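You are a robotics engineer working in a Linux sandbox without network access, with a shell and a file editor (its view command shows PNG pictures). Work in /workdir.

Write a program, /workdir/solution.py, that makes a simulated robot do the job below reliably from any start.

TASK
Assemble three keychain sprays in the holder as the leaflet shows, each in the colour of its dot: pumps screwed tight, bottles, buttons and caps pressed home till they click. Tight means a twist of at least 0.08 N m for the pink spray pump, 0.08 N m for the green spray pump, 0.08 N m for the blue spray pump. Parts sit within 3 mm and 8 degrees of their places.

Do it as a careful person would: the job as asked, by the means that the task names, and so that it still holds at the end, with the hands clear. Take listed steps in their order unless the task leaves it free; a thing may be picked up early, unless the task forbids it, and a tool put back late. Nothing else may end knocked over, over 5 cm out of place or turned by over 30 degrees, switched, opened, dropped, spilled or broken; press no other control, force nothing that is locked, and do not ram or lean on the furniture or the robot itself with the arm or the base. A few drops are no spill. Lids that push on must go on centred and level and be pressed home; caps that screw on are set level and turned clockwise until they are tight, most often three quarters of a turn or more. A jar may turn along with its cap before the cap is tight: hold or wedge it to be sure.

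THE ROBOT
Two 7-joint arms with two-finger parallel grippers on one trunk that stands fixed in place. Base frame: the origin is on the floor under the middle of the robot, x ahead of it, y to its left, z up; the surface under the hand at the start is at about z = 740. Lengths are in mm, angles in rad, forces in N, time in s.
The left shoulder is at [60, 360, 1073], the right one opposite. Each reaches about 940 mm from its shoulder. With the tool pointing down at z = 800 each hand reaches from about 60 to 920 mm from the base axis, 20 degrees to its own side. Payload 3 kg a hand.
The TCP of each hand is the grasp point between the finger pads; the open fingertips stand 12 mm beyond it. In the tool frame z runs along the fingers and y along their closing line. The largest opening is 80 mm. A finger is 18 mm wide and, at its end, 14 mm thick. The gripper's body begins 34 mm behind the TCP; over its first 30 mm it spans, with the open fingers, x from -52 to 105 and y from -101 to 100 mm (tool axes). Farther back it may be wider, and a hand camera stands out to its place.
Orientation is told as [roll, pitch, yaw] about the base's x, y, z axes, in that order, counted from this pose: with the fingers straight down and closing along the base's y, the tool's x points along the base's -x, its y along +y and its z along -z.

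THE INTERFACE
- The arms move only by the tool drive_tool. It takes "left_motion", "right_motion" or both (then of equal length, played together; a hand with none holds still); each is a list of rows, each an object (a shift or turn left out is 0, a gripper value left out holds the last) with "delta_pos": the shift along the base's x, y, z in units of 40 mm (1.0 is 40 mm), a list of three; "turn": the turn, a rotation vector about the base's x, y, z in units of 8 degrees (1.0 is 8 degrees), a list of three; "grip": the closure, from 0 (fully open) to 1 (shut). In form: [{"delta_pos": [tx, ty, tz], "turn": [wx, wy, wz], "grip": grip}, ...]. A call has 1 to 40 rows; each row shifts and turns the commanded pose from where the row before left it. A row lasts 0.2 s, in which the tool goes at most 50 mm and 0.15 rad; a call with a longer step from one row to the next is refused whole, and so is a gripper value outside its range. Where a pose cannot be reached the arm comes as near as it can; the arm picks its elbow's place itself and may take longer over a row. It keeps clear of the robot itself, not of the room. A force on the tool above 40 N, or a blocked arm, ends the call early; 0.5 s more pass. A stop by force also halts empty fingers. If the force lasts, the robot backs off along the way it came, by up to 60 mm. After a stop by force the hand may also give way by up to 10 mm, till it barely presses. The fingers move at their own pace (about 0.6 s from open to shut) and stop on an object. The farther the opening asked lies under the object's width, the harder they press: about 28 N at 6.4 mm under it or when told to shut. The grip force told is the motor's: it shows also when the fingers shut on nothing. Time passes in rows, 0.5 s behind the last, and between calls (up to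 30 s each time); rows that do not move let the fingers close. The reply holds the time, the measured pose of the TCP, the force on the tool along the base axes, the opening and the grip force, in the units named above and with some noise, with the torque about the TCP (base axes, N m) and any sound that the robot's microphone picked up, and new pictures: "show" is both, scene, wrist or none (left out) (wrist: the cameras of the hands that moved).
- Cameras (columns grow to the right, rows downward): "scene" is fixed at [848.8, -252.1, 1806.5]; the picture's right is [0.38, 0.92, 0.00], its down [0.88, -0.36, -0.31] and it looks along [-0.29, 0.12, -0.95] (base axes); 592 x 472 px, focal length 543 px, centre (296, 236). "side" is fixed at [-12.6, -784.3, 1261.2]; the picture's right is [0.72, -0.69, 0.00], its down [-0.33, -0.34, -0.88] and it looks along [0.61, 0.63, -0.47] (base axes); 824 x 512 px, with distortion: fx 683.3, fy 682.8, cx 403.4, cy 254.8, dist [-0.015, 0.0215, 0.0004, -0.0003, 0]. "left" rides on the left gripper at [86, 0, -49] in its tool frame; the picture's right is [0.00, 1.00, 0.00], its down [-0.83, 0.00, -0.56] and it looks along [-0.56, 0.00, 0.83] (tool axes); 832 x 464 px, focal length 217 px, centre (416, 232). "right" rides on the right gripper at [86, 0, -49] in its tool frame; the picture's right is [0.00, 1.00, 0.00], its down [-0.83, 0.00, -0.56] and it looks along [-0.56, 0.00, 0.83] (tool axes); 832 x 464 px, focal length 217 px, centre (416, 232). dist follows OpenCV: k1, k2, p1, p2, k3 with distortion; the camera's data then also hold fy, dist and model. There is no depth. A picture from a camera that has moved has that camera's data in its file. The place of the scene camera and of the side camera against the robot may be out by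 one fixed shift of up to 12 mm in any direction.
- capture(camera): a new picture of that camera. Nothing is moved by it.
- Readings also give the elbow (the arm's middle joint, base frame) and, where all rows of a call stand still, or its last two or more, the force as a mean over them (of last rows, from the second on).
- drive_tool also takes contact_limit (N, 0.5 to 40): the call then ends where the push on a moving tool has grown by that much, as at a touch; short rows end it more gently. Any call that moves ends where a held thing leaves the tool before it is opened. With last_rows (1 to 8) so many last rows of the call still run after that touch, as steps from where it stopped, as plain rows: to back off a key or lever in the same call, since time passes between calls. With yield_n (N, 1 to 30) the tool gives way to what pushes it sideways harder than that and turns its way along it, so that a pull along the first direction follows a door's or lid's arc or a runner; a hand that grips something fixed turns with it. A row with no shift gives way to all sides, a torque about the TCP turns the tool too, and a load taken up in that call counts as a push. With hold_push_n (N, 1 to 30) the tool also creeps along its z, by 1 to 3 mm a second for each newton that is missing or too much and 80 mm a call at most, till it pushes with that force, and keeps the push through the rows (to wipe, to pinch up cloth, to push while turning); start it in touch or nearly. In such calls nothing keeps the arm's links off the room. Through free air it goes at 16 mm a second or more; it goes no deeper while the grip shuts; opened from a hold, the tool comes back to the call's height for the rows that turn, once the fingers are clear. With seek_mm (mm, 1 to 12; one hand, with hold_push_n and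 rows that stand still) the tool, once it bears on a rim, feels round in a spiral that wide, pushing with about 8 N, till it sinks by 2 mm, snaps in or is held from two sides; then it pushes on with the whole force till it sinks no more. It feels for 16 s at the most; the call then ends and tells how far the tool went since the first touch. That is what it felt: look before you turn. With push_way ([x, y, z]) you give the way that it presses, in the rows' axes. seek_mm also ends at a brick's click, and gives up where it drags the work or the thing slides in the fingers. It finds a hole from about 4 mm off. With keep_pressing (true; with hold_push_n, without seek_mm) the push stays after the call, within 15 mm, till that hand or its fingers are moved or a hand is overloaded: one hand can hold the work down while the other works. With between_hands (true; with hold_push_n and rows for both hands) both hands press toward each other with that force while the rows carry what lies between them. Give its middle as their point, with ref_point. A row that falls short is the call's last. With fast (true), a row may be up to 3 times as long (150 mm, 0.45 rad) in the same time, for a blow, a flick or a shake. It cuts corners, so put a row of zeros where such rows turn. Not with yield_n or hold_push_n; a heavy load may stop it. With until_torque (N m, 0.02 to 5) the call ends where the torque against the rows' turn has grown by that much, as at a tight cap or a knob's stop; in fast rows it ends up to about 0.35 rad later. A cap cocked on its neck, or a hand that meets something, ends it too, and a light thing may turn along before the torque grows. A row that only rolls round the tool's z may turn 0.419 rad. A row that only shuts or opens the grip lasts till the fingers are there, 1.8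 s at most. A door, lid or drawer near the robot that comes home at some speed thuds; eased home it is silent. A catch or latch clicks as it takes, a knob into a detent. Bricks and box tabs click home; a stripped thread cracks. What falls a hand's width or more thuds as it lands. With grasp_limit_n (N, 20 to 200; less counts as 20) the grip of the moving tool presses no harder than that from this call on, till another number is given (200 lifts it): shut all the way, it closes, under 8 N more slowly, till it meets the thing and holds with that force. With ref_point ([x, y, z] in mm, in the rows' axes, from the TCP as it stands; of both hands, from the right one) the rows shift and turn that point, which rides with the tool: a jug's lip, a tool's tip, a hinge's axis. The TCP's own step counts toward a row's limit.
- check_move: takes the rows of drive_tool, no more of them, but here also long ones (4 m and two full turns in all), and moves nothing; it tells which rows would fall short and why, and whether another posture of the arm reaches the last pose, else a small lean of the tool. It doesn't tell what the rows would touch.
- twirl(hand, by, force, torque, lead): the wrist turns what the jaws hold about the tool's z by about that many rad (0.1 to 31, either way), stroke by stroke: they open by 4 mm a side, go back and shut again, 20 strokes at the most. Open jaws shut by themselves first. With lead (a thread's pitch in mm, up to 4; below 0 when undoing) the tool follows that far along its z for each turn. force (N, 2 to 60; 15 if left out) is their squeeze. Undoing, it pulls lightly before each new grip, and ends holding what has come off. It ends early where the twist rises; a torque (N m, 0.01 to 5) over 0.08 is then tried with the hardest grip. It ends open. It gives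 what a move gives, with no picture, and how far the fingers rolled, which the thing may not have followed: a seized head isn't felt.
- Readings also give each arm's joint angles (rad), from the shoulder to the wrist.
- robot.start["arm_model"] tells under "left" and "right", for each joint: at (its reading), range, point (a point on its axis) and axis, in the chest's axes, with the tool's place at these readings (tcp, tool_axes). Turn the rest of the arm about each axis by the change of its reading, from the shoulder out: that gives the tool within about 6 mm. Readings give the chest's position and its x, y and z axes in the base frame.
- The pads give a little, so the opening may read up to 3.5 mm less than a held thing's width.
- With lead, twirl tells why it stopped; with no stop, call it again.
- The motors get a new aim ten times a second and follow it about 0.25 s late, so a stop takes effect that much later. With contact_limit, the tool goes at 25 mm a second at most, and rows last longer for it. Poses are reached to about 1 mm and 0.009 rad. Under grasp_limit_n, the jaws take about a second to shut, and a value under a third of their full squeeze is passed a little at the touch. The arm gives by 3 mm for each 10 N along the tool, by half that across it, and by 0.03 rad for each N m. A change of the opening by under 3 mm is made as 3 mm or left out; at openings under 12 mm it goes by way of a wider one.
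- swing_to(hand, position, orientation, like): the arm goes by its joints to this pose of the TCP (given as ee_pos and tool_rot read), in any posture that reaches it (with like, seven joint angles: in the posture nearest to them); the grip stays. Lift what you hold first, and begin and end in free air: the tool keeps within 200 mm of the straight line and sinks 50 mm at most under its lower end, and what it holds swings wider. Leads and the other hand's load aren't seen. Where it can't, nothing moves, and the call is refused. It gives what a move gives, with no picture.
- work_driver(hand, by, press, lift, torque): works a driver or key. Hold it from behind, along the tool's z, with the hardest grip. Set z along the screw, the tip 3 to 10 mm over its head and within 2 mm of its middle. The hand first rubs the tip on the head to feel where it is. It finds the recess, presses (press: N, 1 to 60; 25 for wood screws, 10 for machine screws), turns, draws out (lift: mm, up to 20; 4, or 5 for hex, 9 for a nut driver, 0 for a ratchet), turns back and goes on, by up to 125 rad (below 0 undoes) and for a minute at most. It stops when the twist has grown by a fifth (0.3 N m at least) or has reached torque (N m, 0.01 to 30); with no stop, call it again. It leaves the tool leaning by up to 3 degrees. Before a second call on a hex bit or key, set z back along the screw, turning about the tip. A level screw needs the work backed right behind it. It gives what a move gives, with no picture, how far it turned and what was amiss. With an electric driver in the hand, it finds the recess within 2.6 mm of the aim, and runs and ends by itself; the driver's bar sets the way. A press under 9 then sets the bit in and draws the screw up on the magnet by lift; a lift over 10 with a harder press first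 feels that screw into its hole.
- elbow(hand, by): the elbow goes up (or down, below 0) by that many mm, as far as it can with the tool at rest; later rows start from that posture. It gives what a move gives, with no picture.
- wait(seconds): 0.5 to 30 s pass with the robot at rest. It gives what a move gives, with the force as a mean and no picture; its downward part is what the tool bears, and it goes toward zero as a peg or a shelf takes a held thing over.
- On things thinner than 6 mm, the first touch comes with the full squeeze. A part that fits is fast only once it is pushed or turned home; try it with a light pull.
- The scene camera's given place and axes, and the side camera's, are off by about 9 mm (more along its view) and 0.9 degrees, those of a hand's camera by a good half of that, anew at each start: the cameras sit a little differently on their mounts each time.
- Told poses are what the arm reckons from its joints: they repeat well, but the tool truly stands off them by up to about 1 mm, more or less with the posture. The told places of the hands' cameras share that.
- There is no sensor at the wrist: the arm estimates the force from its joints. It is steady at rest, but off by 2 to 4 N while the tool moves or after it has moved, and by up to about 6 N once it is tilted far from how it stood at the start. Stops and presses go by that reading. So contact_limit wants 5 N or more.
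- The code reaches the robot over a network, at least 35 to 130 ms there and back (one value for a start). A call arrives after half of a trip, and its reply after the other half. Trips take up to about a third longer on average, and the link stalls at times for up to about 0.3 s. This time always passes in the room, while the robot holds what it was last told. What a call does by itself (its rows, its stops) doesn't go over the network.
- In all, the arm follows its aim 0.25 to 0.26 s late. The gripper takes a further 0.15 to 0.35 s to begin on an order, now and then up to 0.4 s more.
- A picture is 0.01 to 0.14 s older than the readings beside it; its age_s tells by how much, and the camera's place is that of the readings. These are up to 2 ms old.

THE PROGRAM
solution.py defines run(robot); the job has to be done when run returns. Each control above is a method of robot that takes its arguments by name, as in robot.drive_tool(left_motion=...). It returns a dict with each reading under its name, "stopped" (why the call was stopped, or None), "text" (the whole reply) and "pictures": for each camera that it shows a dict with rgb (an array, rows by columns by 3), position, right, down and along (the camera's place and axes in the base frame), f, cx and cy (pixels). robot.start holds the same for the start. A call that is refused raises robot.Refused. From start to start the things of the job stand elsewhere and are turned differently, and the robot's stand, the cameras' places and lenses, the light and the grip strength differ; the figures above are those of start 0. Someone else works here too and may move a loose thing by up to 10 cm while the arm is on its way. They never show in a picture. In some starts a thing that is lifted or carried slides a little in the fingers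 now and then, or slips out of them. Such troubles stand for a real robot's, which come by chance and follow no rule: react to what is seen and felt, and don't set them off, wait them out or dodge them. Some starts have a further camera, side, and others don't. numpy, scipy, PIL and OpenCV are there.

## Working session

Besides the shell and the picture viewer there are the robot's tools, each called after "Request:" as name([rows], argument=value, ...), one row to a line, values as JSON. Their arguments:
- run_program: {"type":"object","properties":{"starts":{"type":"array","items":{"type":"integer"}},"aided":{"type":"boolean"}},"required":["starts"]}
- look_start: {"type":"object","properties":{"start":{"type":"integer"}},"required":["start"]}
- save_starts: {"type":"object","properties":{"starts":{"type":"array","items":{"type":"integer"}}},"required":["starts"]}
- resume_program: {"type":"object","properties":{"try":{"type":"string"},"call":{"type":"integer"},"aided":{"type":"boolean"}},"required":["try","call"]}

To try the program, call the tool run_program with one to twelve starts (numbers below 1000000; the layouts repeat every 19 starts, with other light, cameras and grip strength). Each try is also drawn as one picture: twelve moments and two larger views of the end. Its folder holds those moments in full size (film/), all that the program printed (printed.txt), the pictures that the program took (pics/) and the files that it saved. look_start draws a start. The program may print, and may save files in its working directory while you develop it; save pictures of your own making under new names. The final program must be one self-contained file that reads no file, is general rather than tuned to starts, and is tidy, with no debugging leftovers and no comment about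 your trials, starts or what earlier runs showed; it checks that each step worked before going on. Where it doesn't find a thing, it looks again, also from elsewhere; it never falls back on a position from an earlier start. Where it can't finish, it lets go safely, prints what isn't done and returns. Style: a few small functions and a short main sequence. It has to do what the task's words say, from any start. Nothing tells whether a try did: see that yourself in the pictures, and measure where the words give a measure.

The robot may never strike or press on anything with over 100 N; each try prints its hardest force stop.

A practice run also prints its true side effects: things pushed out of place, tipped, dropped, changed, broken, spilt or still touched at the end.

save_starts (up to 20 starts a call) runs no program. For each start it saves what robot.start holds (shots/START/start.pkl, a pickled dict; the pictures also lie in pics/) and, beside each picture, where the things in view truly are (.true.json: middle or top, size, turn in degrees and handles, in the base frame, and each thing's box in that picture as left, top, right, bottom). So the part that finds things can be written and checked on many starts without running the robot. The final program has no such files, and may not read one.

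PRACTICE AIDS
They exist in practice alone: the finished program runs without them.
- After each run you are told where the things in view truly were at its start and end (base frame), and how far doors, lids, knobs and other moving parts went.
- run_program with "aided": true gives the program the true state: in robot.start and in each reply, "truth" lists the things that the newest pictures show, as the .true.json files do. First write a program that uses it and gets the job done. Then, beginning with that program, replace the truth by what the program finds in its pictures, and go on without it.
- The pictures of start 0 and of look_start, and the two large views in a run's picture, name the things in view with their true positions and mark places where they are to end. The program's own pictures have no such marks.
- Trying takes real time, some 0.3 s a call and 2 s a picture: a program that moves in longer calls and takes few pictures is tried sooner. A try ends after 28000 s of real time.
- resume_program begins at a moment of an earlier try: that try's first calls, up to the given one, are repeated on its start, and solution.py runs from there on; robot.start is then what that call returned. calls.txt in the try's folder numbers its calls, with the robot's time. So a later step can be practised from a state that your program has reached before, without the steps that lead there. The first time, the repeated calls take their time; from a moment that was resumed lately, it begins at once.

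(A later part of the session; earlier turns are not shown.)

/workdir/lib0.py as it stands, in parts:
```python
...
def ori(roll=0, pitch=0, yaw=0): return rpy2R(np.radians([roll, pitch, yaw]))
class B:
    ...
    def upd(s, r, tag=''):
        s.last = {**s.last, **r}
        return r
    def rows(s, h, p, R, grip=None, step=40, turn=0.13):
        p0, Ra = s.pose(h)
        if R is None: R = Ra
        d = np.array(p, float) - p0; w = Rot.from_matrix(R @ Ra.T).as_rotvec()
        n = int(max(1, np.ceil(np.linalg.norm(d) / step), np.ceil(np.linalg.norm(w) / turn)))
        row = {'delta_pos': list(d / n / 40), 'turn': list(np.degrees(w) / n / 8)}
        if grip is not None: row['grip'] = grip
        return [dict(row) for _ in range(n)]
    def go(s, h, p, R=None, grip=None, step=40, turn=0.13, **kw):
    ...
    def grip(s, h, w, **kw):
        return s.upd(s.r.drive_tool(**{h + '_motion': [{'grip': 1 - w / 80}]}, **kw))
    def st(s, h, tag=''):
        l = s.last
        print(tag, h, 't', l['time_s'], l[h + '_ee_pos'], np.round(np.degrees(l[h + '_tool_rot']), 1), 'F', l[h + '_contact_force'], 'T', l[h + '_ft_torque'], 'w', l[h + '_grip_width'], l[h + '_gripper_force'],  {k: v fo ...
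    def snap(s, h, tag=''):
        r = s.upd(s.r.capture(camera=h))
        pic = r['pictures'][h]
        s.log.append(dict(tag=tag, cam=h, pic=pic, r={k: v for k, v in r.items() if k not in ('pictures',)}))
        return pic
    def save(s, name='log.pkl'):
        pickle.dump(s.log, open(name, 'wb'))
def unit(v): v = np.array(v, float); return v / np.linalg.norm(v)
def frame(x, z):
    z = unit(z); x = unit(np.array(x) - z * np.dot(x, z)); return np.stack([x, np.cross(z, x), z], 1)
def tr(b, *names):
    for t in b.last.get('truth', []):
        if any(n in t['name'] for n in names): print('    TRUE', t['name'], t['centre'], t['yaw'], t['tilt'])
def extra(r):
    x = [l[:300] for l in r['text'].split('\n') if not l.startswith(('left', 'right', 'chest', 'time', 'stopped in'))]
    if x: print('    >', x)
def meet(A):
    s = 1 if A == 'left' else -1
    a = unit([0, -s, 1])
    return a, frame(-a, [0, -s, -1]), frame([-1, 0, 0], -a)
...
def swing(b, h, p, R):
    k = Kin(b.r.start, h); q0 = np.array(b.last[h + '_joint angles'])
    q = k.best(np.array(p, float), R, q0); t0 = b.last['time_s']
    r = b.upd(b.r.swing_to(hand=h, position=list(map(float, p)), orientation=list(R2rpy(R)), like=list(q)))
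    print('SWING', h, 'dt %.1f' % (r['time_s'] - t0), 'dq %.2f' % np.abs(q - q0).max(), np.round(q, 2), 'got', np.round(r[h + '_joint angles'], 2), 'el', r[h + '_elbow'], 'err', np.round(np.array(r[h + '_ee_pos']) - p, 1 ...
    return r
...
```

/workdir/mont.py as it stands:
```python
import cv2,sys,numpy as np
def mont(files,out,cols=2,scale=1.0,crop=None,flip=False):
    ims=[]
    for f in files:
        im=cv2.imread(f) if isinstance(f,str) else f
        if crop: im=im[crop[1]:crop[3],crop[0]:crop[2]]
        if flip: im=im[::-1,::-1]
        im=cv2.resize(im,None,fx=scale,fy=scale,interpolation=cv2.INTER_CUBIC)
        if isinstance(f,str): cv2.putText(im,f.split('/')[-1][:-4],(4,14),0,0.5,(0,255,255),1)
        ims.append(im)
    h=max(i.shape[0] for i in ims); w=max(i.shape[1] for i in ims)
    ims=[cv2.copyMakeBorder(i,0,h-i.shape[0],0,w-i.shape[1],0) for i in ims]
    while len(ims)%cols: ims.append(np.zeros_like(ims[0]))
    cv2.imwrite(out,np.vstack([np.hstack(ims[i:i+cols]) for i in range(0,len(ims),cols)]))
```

```bash
cd /workdir; head -c 5000 runs/005_start0/printed.txt | cut -c1-520
```

```text
SWING left dt 1.8 dq 0.54 [ 0.78  0.45 -0.27  2.17  0.23  0.55  0.86] got [ 0.77  0.45 -0.26  2.17  0.22  0.55  0.86] el [224.9, 229.9, 1322.9] err [-0.4  0.1 -0.2]
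    q [0.726, 0.579, -0.209, 2.14, 0.272, 0.447, 0.826] el [251.2, 213.0, 1292.9] fk err [0.1 0.3 0.5]
    q [0.616, 0.74, -0.119, 1.737, 0.134, 0.668, 0.424] el [289.1, 209.9, 1250.9] fk err [-0.2  0.9 -0.4]
STOP stopped in row 1 (left hand): the force on the tool changed by as much as was asked; the commanded pose now li
    TRUE pink bottle bumper [641.0, 36.0, 769.0] -180.0 0
SWING left dt 2.3 dq 0.84 [ 1.48  0.44 -0.63  2.34  0.27  0.4   0.97] got [ 1.45  0.43 -0.62  2.34  0.25  0.4   0.98] el [130.0, 174.9, 1333.0] err [-0.1 -0.3  0.4]
    q [1.314, 0.6, -0.447, 2.293, 0.37, 0.267, 0.92] el [155.0, 137.0, 1292.0] fk err [ 0.6  0.  -0. ]
bottle gripped left t 15.9 [438.7, -5.1, 761.8] [ 0.1 -9.  19. ] F [-0.9, 0.1, -0.1] T [-0.06, -0.06, 0.05] w 32.2 28.2 {}
    q [1.539, 0.298, -0.726, 2.354, 0.11, 0.499, 1.068] el [120.0, 210.0, 1357.0] fk err [-0.3 -0.3  0.5]
{'stopped': None, 'text': 'every row is in reach', 'every row is in reach': '', 'truth': [{'name': 'pink bottle bumper', 'centre': [641.0, 36.0, 769.0], 'size': [40.0, 40.0, 22.0], 'yaw': -180.0, 'tilt': 0, 'foot_top_z': [758.0, 780.0]}, {'name': 'pink key ring collar', 'centre': [543.0, 301.0, 762.0], 'size': [50.0, 26.0, 5.0], 'yaw': -180.0, 'tilt': 0, 'foot_top_z': [760.0, 765.0]}, {'name': 'green bottle bumper', 'centre': [605.0, 328.0, 759.0], 'size': [40.0, 40.0, 22.0], 'yaw': -78.0, 'tilt': 0, 'foot_top_z': 
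SWING left dt 5.6 dq 3.23 [ 0.85  0.37 -0.38  2.13  1.4   0.8  -2.16] got [ 0.83  0.36 -0.35  2.13  1.4   0.79 -2.17] el [205.9, 241.9, 1341.1] err [-0.1 -0.   0.1]
meet left t 22.9 [559.9, 12.2, 912.1] [  0.1 -45.2 -89.9] F [-1.5, -1.7, -2.2] T [0.07, -0.25, 0.06] w 32.2 27.6 {}
SWING right dt 2.3 dq 1.04 [ 0.14  0.13  0.25  2.23  1.09  0.79 -0.43] got [ 0.18  0.13  0.21  2.22  1.1   0.8  -0.43] el [176.9, -322.1, 1375.8] err [-0.2 -0.2 -0.8]
 right t 26.4 [559.8, -72.1, 991.1] [45.2  0.1  0.3] F [1.3, -3.2, 1.3] T [0.07, 0.16, 0.23] w 48.1 0.1 {}
    TRUE pink mini bottle [560.0, -9.0, 931.0] 89.0 44
    q [0.246, 0.297, 0.267, 2.155, 1.194, 0.646, -0.483] el [217.9, -298.2, 1352.0] fk err [-0.2  0.2 -0.8]
B gripped right t 29.7 [560.5, -15.6, 936.8] [44.9 -0.1 -0.4] F [0.7, -1.5, 2.6] T [-0.13, 0.13, 0.22] w 32.9 28.1 {}
 left t 29.7 [560.0, 12.3, 912.1] [  0.2 -45.1 -89.9] F [-1.3, -1.4, -2.8] T [-0.02, -0.12, 0.09] w 32.4 27.8 {}
 right t 31.0 [560.4, -15.7, 936.7] [44.9 -0.1 -0.4] F [0.7, -1.2, 2.0] T [-0.09, 0.09, 0.26] w 32.2 27.9 {}
    q [0.792, 0.197, -0.412, 2.215, 1.234, 0.846, -2.087] el [179.1, 286.1, 1368.1] fk err [-0.  -0.  -0.1]
    TRUE pink mini bottle [561.0, -9.0, 930.0] 91.0 45
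SWING left dt 3.3 dq 1.64 [ 1.46  0.59 -1.33  2.35  0.82  0.83 -0.45] got [ 1.45  0.55 -1.31  2.35  0.78  0.8  -0.43] el [162.1, 189.1, 1332.0] err [-0.3  0.  -0.5]
SWING right dt 2.3 dq 0.93 [ 0.87  0.72 -0.33  1.56  0.27  0.91  0.44] got [ 0.84  0.72 -0.3   1
```

```bash
cd /workdir
tail -4 runs/005_start0/calls.txt; tail -c 3300 runs/005_start0/printed.txt | head -8 | cut -c1-200
sed -i "s/Kin(b.r.start, h)/Kin(START0, h)/g" lib0.py; echo "START0 = pickle.load(open('/workdir/shots/0/start.pkl', 'rb'))" >> lib0.py
cat > body.py <<'E'
def press(b, h, name, n=10, d=1.5):
    for i in range(n):
        r = b.upd(b.r.drive_tool(**{h + '_motion': [{'delta_pos': [0, 0, -d / 40]}]})); b.st(h, 'press'); extra(r)
        if abs(r[h + '_contact_force'][2]) > 30 or 'heard' in r['text']: break
    print(r.keys()); tr(b, name)
def run(robot):
    b = B(robot); L, R_ = 'left', 'right'
    b.upd(robot.wait(seconds=0.5))
    b.go(L, [560, 250, 1000], ori())
    a = unit([-58, 70, 0.5]); RA = frame(-a, [0, 0, -1]); g = np.array([526, -530, 752.]) - 50 * a + [0, 0, 2.5]
    b.grip(R_, 30); swing(b, R_, g + [0, 0, 70], RA); b.snap(R_, 'pump'); b.go(R_, g, RA); b.grip(R_, 0); b.st(R_, 'tube gripped')
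    b.go(R_, g + [0, 0, 130], RA); b.snap(R_, 'pump held'); tr(b, 'pink spray p')
    a, RA, RB = meet(R_); top = np.array([560, 20, 960.])
    swing(b, R_, top - 50 * a - 2.5 * RA[:, 2], RA); tr(b, 'pink spray p')
    b.grip(L, 36); swing(b, L, top + 50 * a, RB); b.snap(L, 'before take')
    b.go(L, top - 18 * a, RB, step=20); b.grip(L, 0); b.st(L, 'B gripped'); b.st(R_); b.snap('side', 'handover')
    b.grip(R_, 30); b.go(R_, top - 50 * a - 70 * RA[:, 2], RA); b.snap(L, 'pump held'); tr(b, 'pink spray p')
    swing(b, R_, [560, -250, 950], ori())
    swing(b, L, [640.7, 36.8, 950], ori()); b.go(L, [640.7, 36.8, 925], ori()); b.snap(L, 'pump over'); tr(b, 'pink spray p')
    extra(b.go(L, [640.7, 36.8, 835], ori(), contact_limit=6)); b.st(L, 'touch'); b.snap(L, 'pump down'); tr(b, 'pink spray p', 'pink key')
    r = b.upd(robot.twirl(hand=L, by=12, force=20, torque=0.1, lead=2)); print(r['text']); tr(b, 'pink spray p', 'pink key', 'pink mini')
    b.snap(L, 'pump tight'); b.go(L, [640.7, 36.8, 920]); b.go(L, [560, 250, 1000], ori())
    b.go(R_, [559, -159, 800], ori(), grip=1 - 28 / 80); b.go(R_, [559, -159, 761.5], ori()); b.grip(R_, 0); b.st(R_, 'button')
    b.go(R_, [559, -159, 890], ori()); b.go(R_, [641, 35.8, 890], ori()); b.snap(R_, 'button over'); tr(b, 'pink spray b')
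    extra(b.go(R_, [641, 35.8, 850], ori(), contact_limit=5)); b.st(R_, 'touch'); tr(b, 'pink spray b')
    press(b, R_, 'pink spray b')
    b.grip(R_, 40); b.go(R_, [641, 35.8, 900], ori()); b.snap(R_, 'button on'); tr(b, 'pink spray')
    b.go(R_, [636, -436, 900], ori()); b.go(R_, [636, -436, 770], ori()); b.grip(R_, 0); b.st(R_, 'cap')
    b.go(R_, [636, -436, 905], ori()); b.go(R_, [641, 35.8, 905], ori()); b.snap(R_, 'cap over'); tr(b, 'pink dust')
    extra(b.go(R_, [641, 35.8, 850], ori(), contact_limit=5)); b.st(R_, 'touch'); tr(b, 'pink dust')
    press(b, R_, 'pink dust')
    b.grip(R_, 50); b.go(R_, [641, 35.8, 900], ori()); b.snap(R_, 'cap on'); tr(b, 'pink')
    b.save()
E
cat lib0.py body.py > solution.py
```

```text
48 61.2 s drive_tool
49 62.4 s drive_tool
50 63.4 s drive_tool
51 63.5 s capture
15, 1.234, 0.846, -2.087] el [179.1, 286.1, 1368.1] fk err [-0.  -0.  -0.1]
    TRUE pink mini bottle [561.0, -9.0, 930.0] 91.0 45
SWING left dt 3.3 dq 1.64 [ 1.46  0.59 -1.33  2.35  0.82  0.83 -0.45] got [ 1.45  0.55 -1.31  2.35  0.78  0.8  -0.43] el [162.1, 189.1, 1332.0] err [-0.3  0.  -0.5]
SWING right dt 2.3 dq 0.93 [ 0.87  0.72 -0.33  1.56  0.27  0.91  0.44] got [ 0.84  0.72 -0.3   1.56  0.25  0.91  0.46] el [255.9, -176.9, 1259.9] err [ 0.5 -0.2 -0.7]
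 right t 38.6 [640.9, 36.1, 835.8] [ 0.1 -0.1  0. ] F [0.1, 1.3, 3.0] T [-0.14, 0.03, 0.11] w 33.4 27.9 {}
    TRUE pink mini bottle [641.0, 36.0, 827.0] 91.0 0
STOP stopped in row 2 (right hand): the force on the tool changed by as much as was asked; the commanded pose now l
touch right t 40.6 [641.0, 35.8, 812.5] [ 0.1 -0.1  0.1] F [0.7, 1.0, 2.8] T [-0.18, 0.12, 0.05] w 33.8 27.7 {}
```

Request:
resume_program(try="005_start0", call=50, aided=true)

```text
start 0: the program ran to its end; ended at 186 s after 68 calls; force stops 0; side effects: none; picture: runs/006_start0/film.png
truly, at the start (base frame, mm): pink bottle bumper middle [554.0, 93.0, 759.0], turned -150.0 degrees; pink key ring collar middle [543.0, 301.0, 762.0], turned 180.0 degrees; green bottle bumper middle [605.0, 328.0, 759.0], turned -78.0 degrees; green key ring collar middle [543.0, 161.0, 762.0], turned -180.0 degrees; blue bottle bumper middle [608.0, 238.0, 759.0], turned -13.0 degrees; blue key ring collar middle [543.0, 231.0, 762.0], turned 180.0 degrees; pink mini bottle middle [465.0, 3.0, 764.0], turned -180.0 degrees; pink spray pump middle [556.0, -564.0, 751.0], turned -139.0 degrees; pink spray button middle [559.0, -159.0, 754.0], turned -73.0 degrees; pink dust cap middle [636.0, -436.0, 760.0], turned 125.0 degrees; green mini bottle middle [735.0, 175.0, 765.0], turned -11.0 degrees; green spray pump middle [758.0, -6.0, 760.0], turned -66.0 degrees; green spray button middle [716.0, -453.0, 746.0], turned 178.0 degrees; green dust cap middle [484.0, -381.0, 760.0], turned 144.0 degrees; blue mini bottle middle [682.0, 221.0, 765.0], turned 57.0 degrees; blue spray pump middle [778.0, -345.0, 760.0], turned -47.0 degrees
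truly, at the end (base frame, mm): pink bottle bumper middle [641.0, 36.0, 769.0], turned -180.0 degrees; pink key ring collar middle [629.0, 36.0, 830.0], turned 180.0 degrees; green bottle bumper middle [605.0, 328.0, 759.0], turned -78.0 degrees; green key ring collar middle [543.0, 161.0, 762.0], turned -180.0 degrees; blue bottle bumper middle [608.0, 238.0, 759.0], turned -13.0 degrees; blue key ring collar middle [543.0, 231.0, 762.0], turned 180.0 degrees; pink mini bottle middle [641.0, 37.0, 802.0], turned 90.0 degrees; pink spray pump middle [641.0, 37.0, 815.0], turned -107.0 degrees; pink spray button middle [641.0, 37.0, 861.0], turned -68.0 degrees; pink dust cap middle [641.0, 37.0, 860.0], turned 134.0 degrees; green mini bottle middle [735.0, 175.0, 765.0], turned -11.0 degrees; green spray pump middle [756.0, -7.0, 760.0], turned -150.0 degrees; green spray button middle [716.0, -453.0, 746.0], turned 178.0 degrees; green dust cap middle [484.0, -381.0, 760.0], turned 144.0 degrees; blue mini bottle middle [682.0, 221.0, 765.0], turned 56.0 degrees; blue spray pump middle [777.0, -347.0, 760.0], turned -133.0 degrees
] -112.0 0
    TRUE pink spray button [641.0, 37.0, 861.0] -73.0 0
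cap right t 168.4 [635.7, -435.4, 769.9] [-0.1 -0.1  0. ] F [-0.2, 1.2, 0.0] T [-0.14, 0.05, 0.19] w 21.4 28.2 {}
    TRUE pink dust cap [641.0, 36.0, 896.0] 126.0 0
STOP stopped in row 2 (right hand): the force on the tool changed by as much as was asked; the commanded pose now l
    > ['heard: snap']
touch right t 175.3 [641.2, 36.4, 869.7] [0.1 0.1 0. ] F [1.2, 2.3, 3.8] T [-0.17, 0.28, 0.12] w 21.4 27.9 {}
    TRUE pink dust cap [642.0, 36.0, 860.0] 126.0 0
press right t 176.2 [641.2, 36.5, 869.3] [0.1 0.  0. ] F [0.8, 1.9, 5.1] T [-0.11, 0.29, 0.12] w 21.4 28.3 {}
press right t 176.9 [641.2, 36.6, 869.2] [0.1 0.  0. ] F [0.6, 1.8, 8.0] T [-0.13, 0.31, 0.12] w 21.4 28.1 {}
press right t 177.8 [641.5, 36.6, 869.1] [0.1 0.  0. ] F [-0.1, 1.8, 9.6] T [-0.13, 0.3, 0.15] w 21.4 27.6 {}
press right t 178.6 [642.0, 36.8, 869.0] [ 0.2 -0.1  0. ] F [-0.2, 1.2, 12.1] T [-0.2, 0.32, 0.17] w 21.4 28.6 {}
press right t 179.4 [642.1, 36.6, 869.0] [ 0.3 -0.1  0. ] F [-0.1, 2.0, 13.1] T [-0.17, 0.3, 0.17] w 21.4 27.4 {}
press right t 180.2 [642.3, 36.8, 868.9] [ 0.3 -0.3  0. ] F [-0.6, 1.1, 17.8] T [-0.2, 0.29, 0.15] w 21.4 28.1 {}
press right t 181.0 [643.0, 37.0, 868.9] [ 0.3 -0.3  0. ] F [-1.5, 1.0, 18.7] T [-0.25, 0.25, 0.15] w 21.4 27.5 {}
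press right t 181.8 [642.7, 36.9, 868.8] [ 0.4 -0.4  0. ] F [-0.5, 1.2, 20.1] T [-0.26, 0.25, 0.15] w 21.4 27.3 {}
press right t 182.6 [643.1, 37.0, 867.4] [ 0.3 -0.5 -0.1] F [-1.5, 0.1, 21.7] T [-0.21, 0.19, 0.17] w 21.4 28.0 {}
press right t 183.4 [643.0, 37.0, 864.6] [ 0.3 -0.4 -0.1] F [-0.6, 1.2, 20.1] T [-0.19, 0.17, 0.19] w 21.4 27.7 {}
dict_keys(['stopped', 'text', 'time_s', 'left_ee_pos', 'left_tool_rot', 'left_contact_force', 'left_ft_torque', 'left_grip_width', 'left_gripper_force', 'left_joint angles', 'left_elbow', 'right_ee_pos', 'right_tool_rot', 'right_contact_force', 'right_ft_torque', 'right_grip_width', 'right_gripper_force', 'right_joint angles', 'right_elbow', "right joints allow a turn about the tool's z of", 'chest position', 'chest axes', 'truth', 'pictures'])
    TRUE pink dust cap [643.0, 37.0, 859.0] 134.0 1
    TRUE pink bottle bumper [641.0, 36.0, 769.0] -180.0 0
    TRUE pink key ring collar [629.0, 36.0, 830.0] 180.0 0
    TRUE pink mini bottle [641.0, 37.0, 802.0] 90.0 0
    TRUE pink spray pump [641.0, 37.0, 815.0] -107.0 0
    TRUE pink spray button [641.0, 37.0, 861.0] -68.0 0
    TRUE pink dust cap [641.0, 37.0, 860.0] 134.0 0
```

```bash
cd /workdir; ls runs; head -c 5200 runs/006*/printed.txt | cut -c1-330
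```

```text
002_start0
003_start0
004_start0
005_start0
006_start0
SWING right dt 4.0 dq 2.32 [-0.69  0.42  0.28  2.25 -0.23  0.5  -2.5 ] got [-0.69  0.42  0.28  2.25 -0.23  0.51 -2.5 ] el [229.1, -471.0, 1329.9] err [ 0.5  0.2 -0.1]
tube gripped right t 74.5 [557.6, -569.0, 754.2] [0.000e+00 1.000e-01 1.295e+02] F [0.2, 0.3, 2.1] T [0.01, -0.02, 0.02] w 1.4 28.3 {}
    TRUE pink spray pump [554.0, -565.0, 881.0] -140.0 89
SWING right dt 2.7 dq 1.05 [-0.36  0.47  0.91  2.19  0.89  0.44 -1.92] got [-0.38  0.48  0.93  2.19  0.87  0.43 -1.91] el [260.0, -368.1, 1331.2] err [0.  0.6 0.3]
    TRUE pink spray pump [560.0, -12.0, 927.0] -154.0 44
SWING left dt 2.1 dq 0.77 [ 1.39  0.26 -1.04  2.19  1.3   0.98 -0.48] got [ 1.33  0.24 -0.97  2.19  1.27  0.96 -0.47] el [154.0, 260.0, 1369.0] err [-0.4 -0.2  0.3]
B gripped left t 84.7 [560.7, 7.5, 946.6] [-45.2   0.2   0.2] F [-1.5, 0.1, 0.0] T [0.06, -0.02, 0.24] w 22.8 28.3 {}
 right t 84.7 [560.1, -16.8, 926.6] [  0.  -45.1  90.2] F [1.7, 0.4, -0.1] T [-0.09, 0.13, 0.16] w 1.4 27.9 {}
    TRUE pink spray pump [560.0, -13.0, 927.0] -155.0 45
SWING right dt 3.2 dq 1.55 [-1.48 -0.71  1.63  2.27  0.86  1.03 -0.38] got [-1.49 -0.67  1.64  2.27  0.82  1.   -0.35] el [125.2, -153.0, 1317.0] err [-0.1 -0.7  0.3]
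SWING left dt 2.0 dq 0.79 [ 1.3   0.73 -0.97  1.69  0.67  1.09  0.12] got [ 1.28  0.71 -0.94  1.69  0.64  1.08  0.13] el [194.0, 146.0, 1279.9] err [-0.1  0.6 -0.3]
    TRUE pink spray pump [641.0, 36.0, 898.0] -147.0 0
STOP stopped in row 3 (left hand): the force on the tool changed by as much as was asked; the commanded pose now li
touch left t 97.2 [640.3, 36.2, 847.8] [-0.1 -0.1 -0.1] F [0.1, 0.7, 1.1] T [-0.08, -0.2, 0.01] w 22.8 28.6 {}
    TRUE pink key ring collar [627.0, 37.0, 829.0] 180.0 2
    TRUE pink spray pump [640.0, 36.0, 821.0] -147.0 1
time_s: 137.3
left_ee_pos: [639.9, 35.9, 844.8]
left_tool_rot: [-0.014, 0.002, -2.58]
left_contact_force: [-2.5, -0.4, -0.8]
left_mean force: [-2.45, -0.34, -0.85]
left_ft_torque: [0.05, -0.23, -0.01]
left_grip_width: 35.9
left_gripper_force: 0.1
left_joint angles: [0.229, 0.674, 0.316, 1.737, -0.288, 0.789, -1.894]
left_elbow: [305.9, 277.0, 1271.0]
right_ee_pos: [560.0, -249.8, 950.1]
right_tool_rot: [0.0, 0.002, -0.002]
right_contact_force: [1.7, 1.1, -0.1]
right_mean force: [1.7, 1.16, -0.06]
right_ft_torque: [-0.08, 0.07, -0.02]
right_grip_width: 30.4
right_gripper_force: 0.0
right_joint angles: [-1.487, -0.667, 1.642, 2.272, 0.822, 1.002, -0.351]
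right_elbow: [125.1, -154.1, 1317.8]
chest position: [-0.0, 0.1, 1072.9]
chest axes: [[1.0, 0.0, 0.0], [0.0, 1.0, 0.0], [0.0, 0.0, 1.0]]
fingers rolled: 12.008
strokes: 5
    TRUE pink key ring collar [628.0, 36.0, 830.0] 179.0 0
    TRUE pink mini bottle [641.0, 36.0, 802.0] 89.0 0
    TRUE pink spray pump [641.0, 36.0, 815.0] -112.0 0
button right t 146.6 [558.6, -158.8, 761.4] [ 0.1 -0.2 -0.1] F [0.1, 0.0, 0.5] T [-0.02, -0.06, 0.19] w 12.2 27.8 {}
    TRUE pink spray button [643.0, 35.0, 883.0] -73.0 0
STOP stopped in row 1 (right hand): the force on the tool changed by as much as was asked; the commanded pose now l
    > ['heard: snap']
touch right t 152.4 [641.9, 35.7, 868.6] [ 0.1  0.1 -0.1] F [-1.8, -0.1, -0.2] T [0.02, -0.11, 0.17] w 12.2 28.6 {}
    TRUE pink spray button [642.0, 36.0, 862.0] -73.0 0
press right t 153.2 [642.0, 35.9, 868.4] [0.1 0.  0. ] F [-2.1, -0.1, 1.7] T [0.0, -0.1, 0.15] w 12.2 27.4 {}
press right t 154.0 [641.9, 36.0, 868.3] [0.1 0.  0. ] F [-2.4, -0.3, 4.1] T [0.0, -0.09, 0.16] w 12.2 28.2 {}
press right t 154.8 [641.8, 35.8, 868.1] [ 0.2 -0.1  0. ] F [-2.2, 0.1, 7.5] T [0.0, -0.03, 0.16] w 12.2 27.7 {}
press right t 155.6 [642.3, 36.2, 868.0] [ 0.2 -0.1  0. ] F [-3.7, -0.4, 10.1] T [-0.05, -0.1, 0.15] w 12.2 27.9 {}
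press right t 156.4 [642.4, 36.0, 867.9] [ 0.2 -0.1  0. ] F [-3.9, -0.4, 11.5] T [-0.03, -0.09, 0.15] w 12.2 28.5 {}
press right t 157.2 [642.3, 36.1, 867.7] [ 0.3 -0.3  0. ] F [-3.8, 0.1, 15.5] T [-0.08, -0.1, 0.14] w 12.2 28.1 {}
press right t 158.0 [643.1, 36.5, 867.7] [ 0.3 -0.3  0. ] F [-4.4, 0.2, 16.7] T [-0.13, -0.12, 0.14] w 12.2 27.6 {}
press right t 158.8 [643.1, 36.8, 867.0] [ 0.3 -0.4 -0.1] F [-3.9, -0.8, 18.8] T [-0.11, -0.18, 0.13] w 12.0 28.0 {}
press right t 159.6 [643.0, 36.7, 866.8] [ 0.4 -0.5 -0.1] F [-3.6, -0.8, 20.7] T [-0.14, -0.13, 0.13] w 12.0 28.2 {}
    > ['heard: pop']
dict_keys(['stopped', 'text', 'time_s', 'left_ee_pos', 'left_tool_rot', 'left_contact_force', 'left_ft_torque', 'left_grip_width', 'left_gripper_force', 'left_joint angles', 'left_elbow', 'right_ee_pos', 'right_tool_rot', 'right_contact_force', 'right_ft_torque', 'right_grip_width', 'right_gripper_force', 'right_joint angles', '
    TRUE pink spray button [644.0, 37.0, 861.0] -72.0 2
    TRUE pink spray pump [641.0, 37.0, 815.0] -112.0 0
    TRUE pink spray button [641.0, 37.0, 861.0] -73.0 0
cap right t 168.4 [635.7, -435.4, 769.9] [-0.1 -0.1  0. ] F [-0.2, 1.2, 0.0] T [-0.14, 0.05, 0.19] w 21.4 28.2 {}
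    TRUE pink dust cap [641.0, 36.0, 896.0] 126.0 0
STOP stopped in row 2 (right hand): the force on the tool changed by as much as was asked; the commanded pose now
```

```bash
cd /workdir
grep -n "" runs/006_start0/calls.txt | sed -n '48,85p' | cut -d: -f2 | tr '\n' ';'; python3 -c "
from mont import *
import pickle
L=pickle.load(open('runs/006_start0/log.pkl','rb'))
print([l['tag'] for l in L])
S=[l for l in L if l['tag'] in ('pump held','before take','pump over','pump down','pump tight','button over','button on','cap over','cap on')]
mont([l['pic']['rgb'][...,::-1] for l in S if l['tag']!='x'][1:],'v/a.png',3,1.7,(266,140,566,420),True)"
```

```text
48 61.2 s drive_tool;49 62.4 s drive_tool;50 63.4 s drive_tool;51 64.5 s wait;52 66.5 s drive_tool;53 68.1 s drive_tool;54 72.1 s swing_to;55 72.2 s capture;56 73.3 s drive_tool;57 74.5 s drive_tool;58 75.9 s drive_tool;59 76.0 s capture;60 78.6 s swing_to;61 79.9 s drive_tool;62 82.0 s swing_to;63 82.1 s capture;64 83.5 s drive_tool;65 84.7 s drive_tool;66 84.8 s capture;67 86.0 s drive_tool;68 87.0 s drive_tool;69 87.1 s capture;70 90.2 s swing_to;71 92.2 s swing_to;72 93.0 s drive_tool;73 93.1 s capture;74 97.2 s drive_tool;75 97.3 s capture;76 137.3 s twirl;77 137.4 s capture;78 138.4 s drive_tool;79 143.0 s drive_tool;80 144.6 s drive_tool;81 145.4 s drive_tool;82 146.6 s drive_tool;83 148.0 s drive_tool;84 150.4 s drive_tool;85 150.5 s capture;['pump', 'pump held', 'before take', 'handover', 'pump held', 'pump over', 'pump down', 'pump tight', 'button over', 'button on', 'cap over', 'cap on']
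```

View /workdir/v/a.png

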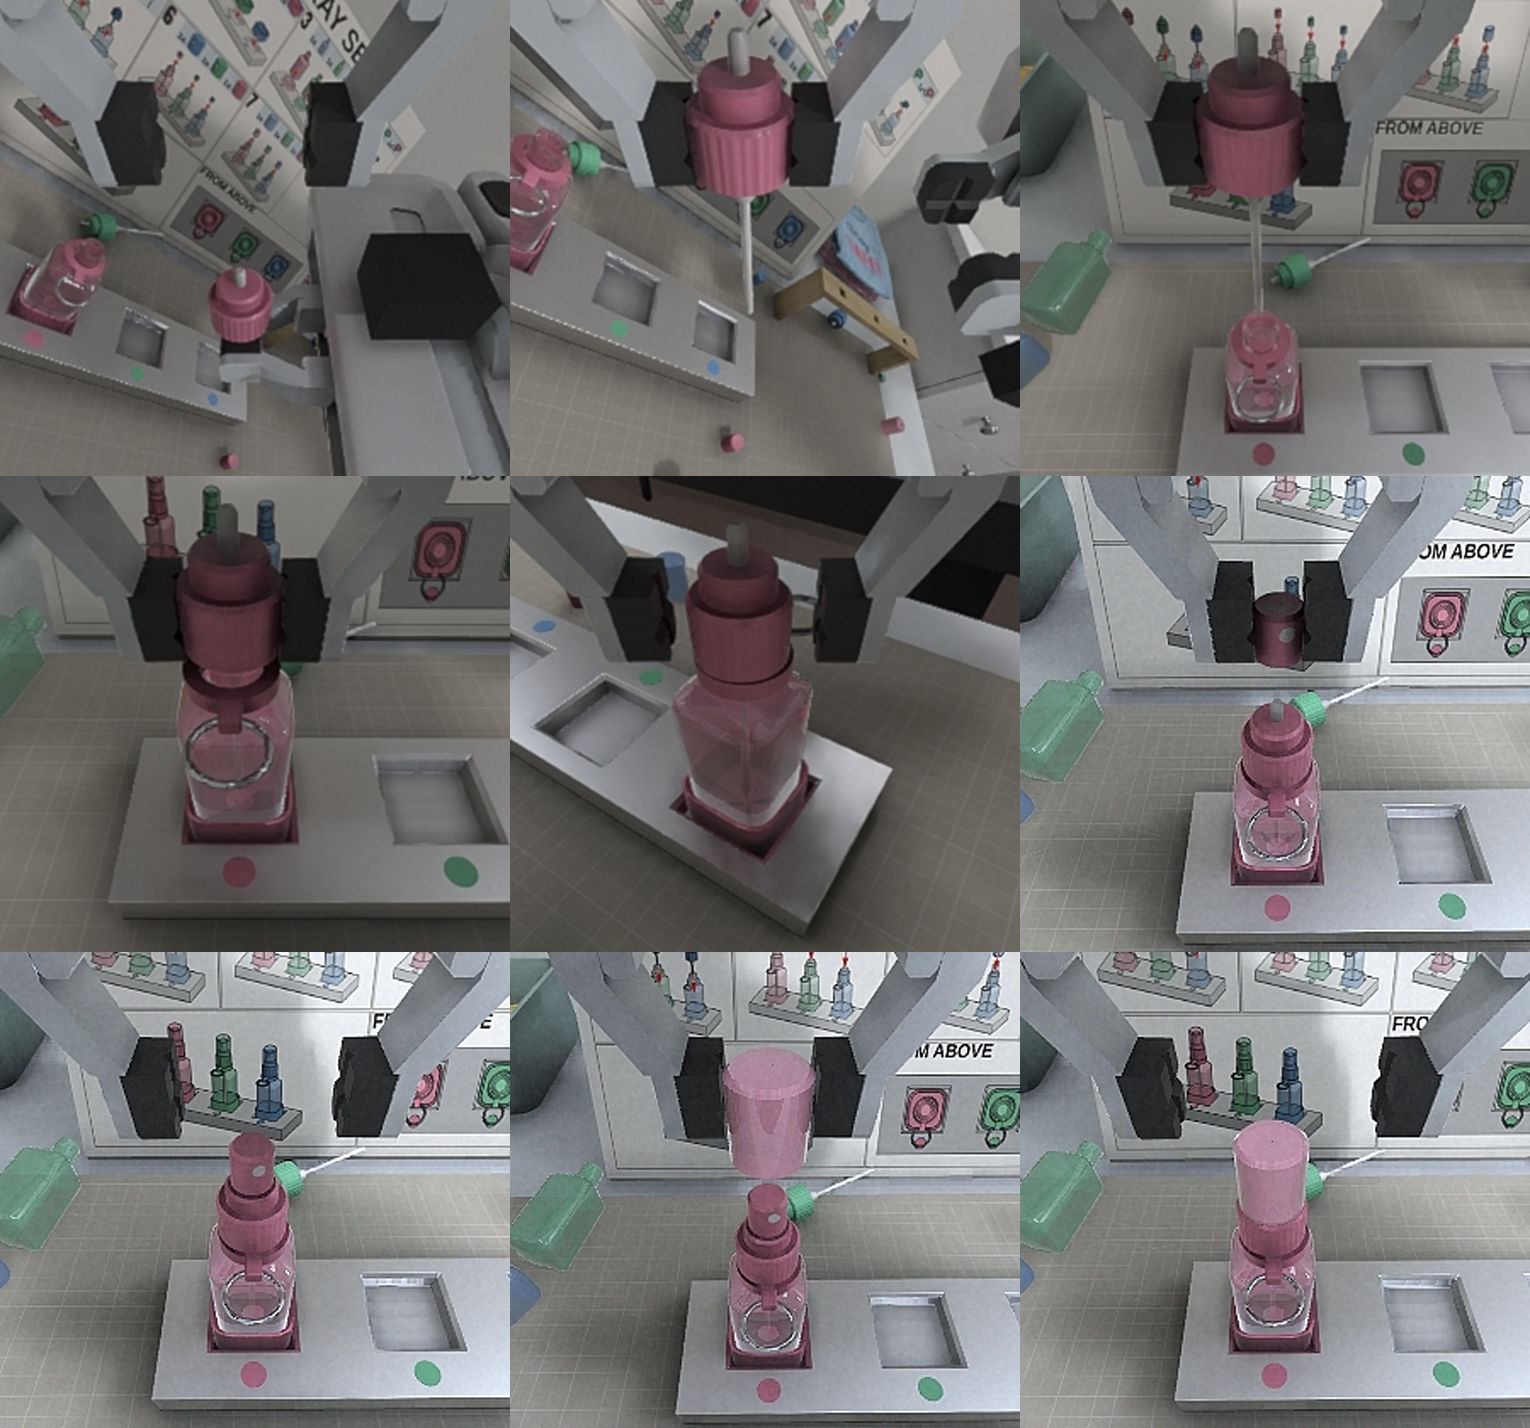

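```bash
cd /workdir; cat > body.py <<'E'
def run(robot):
    b = B(robot); L, R_ = 'left', 'right'
    b.upd(robot.wait(seconds=0.5)); b.st(L); tr(b, 'pink spray p')
    r = b.upd(robot.twirl(hand=L, by=3, force=20, torque=0.12, lead=3)); b.st(L); extra(r); print(r.keys(), r['stopped']); tr(b, 'pink spray p', 'pink key', 'pink mini')
    b.grip(L, 0, grasp_limit_n=200); b.st(L)
    for i in range(6):
        r = b.upd(robot.drive_tool(left_motion=[{'turn': [0, 0, -0.5]}])); b.st(L); extra(r); tr(b, 'pink spray p', 'pink mini')
    r = b.upd(robot.drive_tool(left_motion=[{'turn': [0, 0, -1]}]*6)); b.st(L); extra(r); tr(b, 'pink spray p', 'pink mini')
    for i in range(8):
        r = b.upd(robot.drive_tool(left_motion=[{'turn': [0, 0, 0.5]}])); b.st(L); extra(r); tr(b, 'pink spray p', 'pink mini')
    r = b.upd(robot.drive_tool(left_motion=[{'turn': [0, 0, 2.5], 'delta_pos': [0, 0, 3 * 20 / 360 / 40]}]*6)); b.st(L); extra(r); tr(b, 'pink spray p', 'pink mini')
    r = b.upd(robot.drive_tool(left_motion=[{'turn': [0, 0, -2.5], 'delta_pos': [0, 0, -3 * 20 / 360 / 40]}]*8, until_torque=0.12)); b.st(L); print(r['stopped']); tr(b, 'pink spray p', 'pink mini')
E
cat lib0.py body.py > solution.py
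```

```text
(no output)
```

Request:
resume_program(try="006_start0", call=77, aided=true)

```text
start 0: the program ran to its end; ended at 170 s after 20 calls; force stops 0; side effects: spray pump pink is still touched; picture: runs/007_start0/film.png
truly, at the start (base frame, mm): pink bottle bumper middle [554.0, 93.0, 759.0], turned -150.0 degrees; pink key ring collar middle [543.0, 301.0, 762.0], turned 180.0 degrees; green bottle bumper middle [605.0, 328.0, 759.0], turned -78.0 degrees; green key ring collar middle [543.0, 161.0, 762.0], turned -180.0 degrees; blue bottle bumper middle [608.0, 238.0, 759.0], turned -13.0 degrees; blue key ring collar middle [543.0, 231.0, 762.0], turned 180.0 degrees; pink mini bottle middle [465.0, 3.0, 764.0], turned -180.0 degrees; pink spray pump middle [556.0, -564.0, 751.0], turned -139.0 degrees; pink spray button middle [559.0, -159.0, 754.0], turned -73.0 degrees; pink dust cap middle [636.0, -436.0, 760.0], turned 125.0 degrees; green mini bottle middle [735.0, 175.0, 765.0], turned -11.0 degrees; green spray pump middle [758.0, -6.0, 760.0], turned -66.0 degrees; green spray button middle [716.0, -453.0, 746.0], turned 178.0 degrees; green dust cap middle [484.0, -381.0, 760.0], turned 144.0 degrees; blue mini bottle middle [682.0, 221.0, 765.0], turned 57.0 degrees; blue spray pump middle [778.0, -345.0, 760.0], turned -47.0 degrees
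truly, at the end (base frame, mm): pink bottle bumper middle [643.0, 35.0, 770.0], turned 178.0 degrees; pink key ring collar middle [630.0, 32.0, 830.0], turned 179.0 degrees; green bottle bumper middle [605.0, 328.0, 759.0], turned -78.0 degrees; green key ring collar middle [543.0, 161.0, 762.0], turned -180.0 degrees; blue bottle bumper middle [608.0, 238.0, 759.0], turned -13.0 degrees; blue key ring collar middle [543.0, 231.0, 762.0], turned 180.0 degrees; pink mini bottle middle [643.0, 33.0, 803.0], turned 89.0 degrees; pink spray pump middle [643.0, 33.0, 815.0], turned -148.0 degrees; pink spray button middle [559.0, -159.0, 754.0], turned -73.0 degrees; pink dust cap middle [636.0, -436.0, 760.0], turned 125.0 degrees; green mini bottle middle [735.0, 175.0, 765.0], turned -11.0 degrees; green spray pump middle [756.0, -7.0, 760.0], turned -150.0 degrees; green spray button middle [716.0, -453.0, 746.0], turned 178.0 degrees; green dust cap middle [484.0, -381.0, 760.0], turned 144.0 degrees; blue mini bottle middle [682.0, 221.0, 765.0], turned 56.0 degrees; blue spray pump middle [777.0, -347.0, 760.0], turned -133.0 degrees
w 23.0 28.2 {}
    TRUE pink mini bottle [643.0, 33.0, 803.0] 86.0 3
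    TRUE pink spray pump [643.0, 33.0, 815.0] -151.0 3
 left t 159.8 [640.7, 36.0, 845.4] [ -1.1  -0.2 111.1] F [1.0, 3.8, 0.4] T [-0.04, -0.08, -0.12] w 23.0 28.3 {}
    TRUE pink mini bottle [643.0, 33.0, 803.0] 89.0 3
    TRUE pink spray pump [643.0, 32.0, 815.0] -147.0 3
 left t 160.7 [641.0, 36.2, 845.4] [ -1.   0. 115.] F [0.9, 3.5, 2.2] T [-0.21, -0.13, -0.08] w 23.0 28.2 {}
    TRUE pink mini bottle [644.0, 33.0, 803.0] 90.0 3
    TRUE pink spray pump [644.0, 33.0, 815.0] -143.0 3
 left t 161.4 [641.0, 36.0, 845.4] [-9.000e-01 -1.000e-01  1.193e+02] F [2.1, 1.8, 4.0] T [-0.16, -0.07, -0.22] w 23.0 28.2 {}
    TRUE pink mini bottle [644.0, 33.0, 803.0] 90.0 3
    TRUE pink spray pump [644.0, 33.0, 815.0] -139.0 3
 left t 162.2 [640.8, 35.7, 845.4] [ -1.1  -0.2 123. ] F [1.2, 1.4, 1.2] T [-0.12, -0.09, -0.13] w 23.0 28.1 {}
    TRUE pink mini bottle [644.0, 33.0, 803.0] 90.0 3
    TRUE pink spray pump [644.0, 33.0, 815.0] -135.0 3
 left t 163.1 [640.7, 35.7, 845.4] [-1.000e+00 -1.000e-01  1.273e+02] F [2.3, 0.8, 2.3] T [-0.01, -0.05, -0.14] w 23.0 27.8 {}
    TRUE pink mini bottle [644.0, 33.0, 803.0] 90.0 3
    TRUE pink spray pump [644.0, 33.0, 815.0] -131.0 3
 left t 163.9 [640.6, 35.6, 845.4] [ -1.   -0.2 131.1] F [1.6, -1.0, 1.0] T [0.01, -0.18, -0.15] w 23.0 27.5 {}
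    TRUE pink mini bottle [644.0, 33.0, 803.0] 90.0 3
    TRUE pink spray pump [644.0, 33.0, 815.0] -127.0 3
 left t 164.7 [640.3, 35.5, 845.4] [-1.100e+00 -1.000e-01  1.352e+02] F [0.8, -0.4, 2.4] T [-0.02, -0.25, -0.08] w 23.0 28.4 {}
    TRUE pink mini bottle [644.0, 33.0, 803.0] 90.0 3
    TRUE pink spray pump [644.0, 33.0, 815.0] -123.0 3
 left t 165.6 [640.4, 35.6, 845.4] [ -0.8  -0.2 139.2] F [-0.2, 1.5, 3.3] T [-0.07, -0.23, 0.05] w 23.0 28.0 {}
    TRUE pink mini bottle [644.0, 34.0, 803.0] 90.0 3
    TRUE pink spray pump [645.0, 33.0, 815.0] -119.0 3
 left t 167.4 [641.3, 35.0, 846.7] [-1.000e-01 -6.000e-01 -1.004e+02] F [2.5, -1.5, 0.5] T [-0.08, -0.42, 0.11] w 23.0 28.1 {}
    TRUE pink mini bottle [643.0, 38.0, 804.0] 88.0 3
    TRUE pink spray pump [643.0, 39.0, 817.0] 2.0 3
 left t 169.8 [641.2, 37.6, 845.4] [ -0.9  -0.3 103.8] F [-1.5, 1.0, -0.7] T [-0.12, -0.06, 0.03] w 22.8 27.8 {}
stopped in row 8 (left hand): the torque grew by the amount asked; the commanded pose is now the measured one
    TRUE pink mini bottle [643.0, 33.0, 803.0] 89.0 3
    TRUE pink spray pump [643.0, 33.0, 815.0] -148.0 3
```

```bash
cd /workdir; head -c 4200 runs/007*/printed.txt | cut -c1-700
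```

```text
 left t 138.5 [639.7, 35.9, 844.8] [-8.000e-01  1.000e-01 -1.478e+02] F [-2.5, -0.4, -0.8] T [0.05, -0.23, -0.01] w 35.9 0.1 {}
    TRUE pink spray pump [641.0, 36.0, 815.0] -112.0 0
 left t 151.2 [639.8, 35.4, 844.6] [ -0.7  -0.2 179.3] F [-1.4, -0.4, 0.0] T [0.01, -0.16, -0.01] w 35.9 0.1 {}
    > ['fingers rolled: 0.384', 'strokes: 2', 'stopped: the twist at the wrist rose to the torque asked for']
dict_keys(['stopped', 'text', 'time_s', 'left_ee_pos', 'left_tool_rot', 'left_contact_force', 'left_mean force', 'left_ft_torque', 'left_grip_width', 'left_gripper_force', 'left_joint angles', 'left_elbow', 'right_ee_pos', 'right_tool_rot', 'right_contact_force', 'right_mean force', 'right_ft_torque', 'right_grip_width', 'right_gripper_force', 'right_joint angles', 'right_elbow', 'chest position', 'chest axes', 'fingers rolled', 'strokes', 'truth', 'pictures']) the twist at the wrist rose to the torque asked for
    TRUE pink key ring collar [628.0, 36.0, 830.0] -178.0 0
    TRUE pink mini bottle [641.0, 36.0, 802.0] 91.0 0
    TRUE pink spray pump [641.0, 36.0, 814.0] -146.0 0
 left t 152.4 [639.9, 35.4, 844.6] [ -0.7  -0.2 179.3] F [-1.4, -0.4, 0.0] T [0.0, -0.16, -0.01] w 22.5 27.8 {}
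 left t 153.2 [640.2, 35.1, 844.7] [-6.000e-01 -1.000e-01  1.758e+02] F [-0.4, -0.6, -0.4] T [-0.07, -0.11, 0.18] w 22.8 27.0 {}
    TRUE pink mini bottle [641.0, 36.0, 803.0] 88.0 1
    TRUE pink spray pump [641.0, 36.0, 815.0] -149.0 1
 left t 154.0 [640.6, 35.2, 844.7] [ -0.5   0.  172.2] F [-0.7, -0.2, 0.0] T [-0.18, -0.22, 0.38] w 22.8 28.3 {}
    TRUE pink mini bottle [641.0, 36.0, 803.0] 87.0 0
    TRUE pink spray pump [641.0, 36.0, 815.0] -150.0 0
 left t 154.8 [640.4, 35.1, 844.7] [ -0.6  -0.2 167.9] F [-1.2, 0.7, -0.1] T [-0.17, -0.2, 0.23] w 23.0 28.1 {}
    TRUE pink mini bottle [642.0, 36.0, 803.0] 87.0 1
    TRUE pink spray pump [642.0, 35.0, 815.0] -150.0 1
 left t 155.6 [640.4, 35.3, 844.7] [ -0.6  -0.2 163.9] F [-2.0, 0.5, -0.2] T [-0.13, -0.12, 0.22] w 23.0 28.1 {}
    TRUE pink mini bottle [642.0, 36.0, 803.0] 86.0 1
    TRUE pink spray pump [642.0, 35.0, 815.0] -150.0 1
 left t 156.4 [640.5, 35.4, 844.7] [ -0.6  -0.2 159.9] F [-2.1, -0.3, -0.6] T [-0.04, -0.28, 0.18] w 23.2 27.5 {}
    TRUE pink mini bottle [642.0, 36.0, 803.0] 86.0 1
    TRUE pink spray pump [642.0, 35.0, 815.0] -150.0 1
 left t 157.2 [640.5, 35.3, 844.7] [-7.000e-01 -1.000e-01  1.558e+02] F [-1.6, 0.5, 0.1] T [-0.06, -0.26, 0.12] w 23.2 28.0 {}
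    TRUE pink mini bottle [642.0, 35.0, 803.0] 87.0 1
    TRUE pink spray pump [642.0, 35.0, 815.0] -150.0 1
 left t 159.0 [640.9, 36.9, 845.1] [ -1.1  -0.4 107.3] F [2.2, 2.2, 0.8] T [0.16, -0.16, 0.15] w 23.0 28.2 {}
    TRUE pink mini bottle [643.0, 33.0, 803.0] 86.0 3
    TRUE pink spray pump [643.0, 33.0, 815.0] -151.0 3
 left t 159.8 [640.7, 36.0, 845.4] [ -1.1  -0.2 111.1] F [1.0, 3.8, 0.4] T [-0.04, -0.08, -0.12] w 23.0 28.3 {}
    TRUE pink mini bottle [643.0, 33.0, 803.0] 89.0 3
    TRUE pink spray pump [643.0, 32.0, 815.0] -147.0 3
 left t 160.7 [641.0, 36.2, 845.4] [ -1.   0. 115.] F [0.9, 3.5, 2.2] T [-0.21, -0.13, -0.08] w 23.0 28.2 {}
    TRUE pink mini bottle [644.0, 33.0, 803.0] 90.0 3
    TRUE pink spray pump [644.0, 33.0, 815.0] -143.0 3
 left t 161.4 [641.0, 36.0, 845.4] [-9.000e-01 -1.000e-01  1.193e+02] F [2.1, 1.8, 4.0] T [-0.16, -0.07, -0.22] w 23.0 28.2 {}
    TRUE pink mini bottle [644.0, 33.0, 803.0] 90.0 3
    TRUE pink spray pump [644.0, 33.0, 815.0] -139.0 3
 left t 162.2 [640.8, 35.7, 845.4] [ -1.1  -0.2 123. ] F [1.2, 1.4, 1.2] T [-0.12, -0.09, -0.13] w 23.0 28.1 {}
    TRUE pink mini bottle [644.0, 33.0, 803.0] 90.0 3
    TRUE pink spray pump [644.0, 33.0, 815.0] -135.0 3
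 left t 163.1 [640.7, 35.7, 845.4] [-1.000e+00 -1.000e-01  1.273e+02] F [2.3, 0.8, 2.3] T [-0.01, -0.05, -0.14] w 23.0 27.8 {}
    TRUE pink mini bottle [644.0, 33.0, 803.0] 90.0 3
    TRUE pink spray pump [644.0, 33.0, 815.0] -131.0 3
 left t 163.9 [640.6, 35.6, 845.4] [ -1.   -0.2 131.1] F [1.6, -1.0, 1.0] T [0.01, -0.18, -0.15] w 23.0 27.5 {}
    TRUE pink mini bottle [644.0, 33.0, 803.0] 90.0 3
    TRUE pink spray pump [644.0, 33.0, 815.0] -127.0 3
 left t 164.7 [640.3, 35.5, 845.4] [-1.100e+00 -1.000e-01  1.3
```

```bash
cd /workdir
cat > body.py <<'E'
def view(target, R, dist):
    return np.array(target, float) - R @ np.array([-0.56, 0, 0.828]) * dist - R @ np.array([86, 0, -49.]), R
def run(robot):
    b = B(robot)
    c = [t for t in robot.start['truth'] if t['name'] == 'blue key ring collar'][0]['centre']
    H = np.array([c[0] + 98, c[1] - 275, 760.])
    def cal(s): return [view(H + [-20, 0, 0], ori(0, 0, s * 55), 215), view(H + [0, 0, 0], ori(0, 30, 0), 250), view(H + [-20, 0, 0], ori(0, 5, -s * 70), 215)]
    def outer(s):
        y = 340 if s > 0 else -390
        return [view(H + [60, y - s * 70, 0], ori(0, 18, -s * 75), 290), view(H + [0, y, 0], ori(0, 20, 0), 290), view(H + [-50, y, 0], ori(0, 5, 0), 290)]
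    for l, r in zip(outer(1) + cal(1), cal(-1)[::-1] + outer(-1)):
        rl = b.rows('left', *l, step=48, turn=0.148); rr = b.rows('right', *r, step=48, turn=0.148); n = max(len(rl), len(rr))
        def sc(rows): return [{k: [x * len(rows) / n for x in v] for k, v in rows[0].items()}] * n
        res = b.upd(robot.drive_tool(left_motion=sc(rl), right_motion=sc(rr), show='wrist'))
        print(res['time_s'], res['stopped'], np.round(res['left_ee_pos'] - l[0]), np.round(res['right_ee_pos'] - r[0]), res['left_elbow'], res['right_elbow'])
        if res['stopped']: break
        for h in ('left', 'right'): b.log.append(dict(cam=h, pic=res['pictures'][h], r={k: v for k, v in res.items() if k != 'pictures'}))
    b.save()
E
cat lib0.py body.py > solution.py
```

```text
(no output)
```

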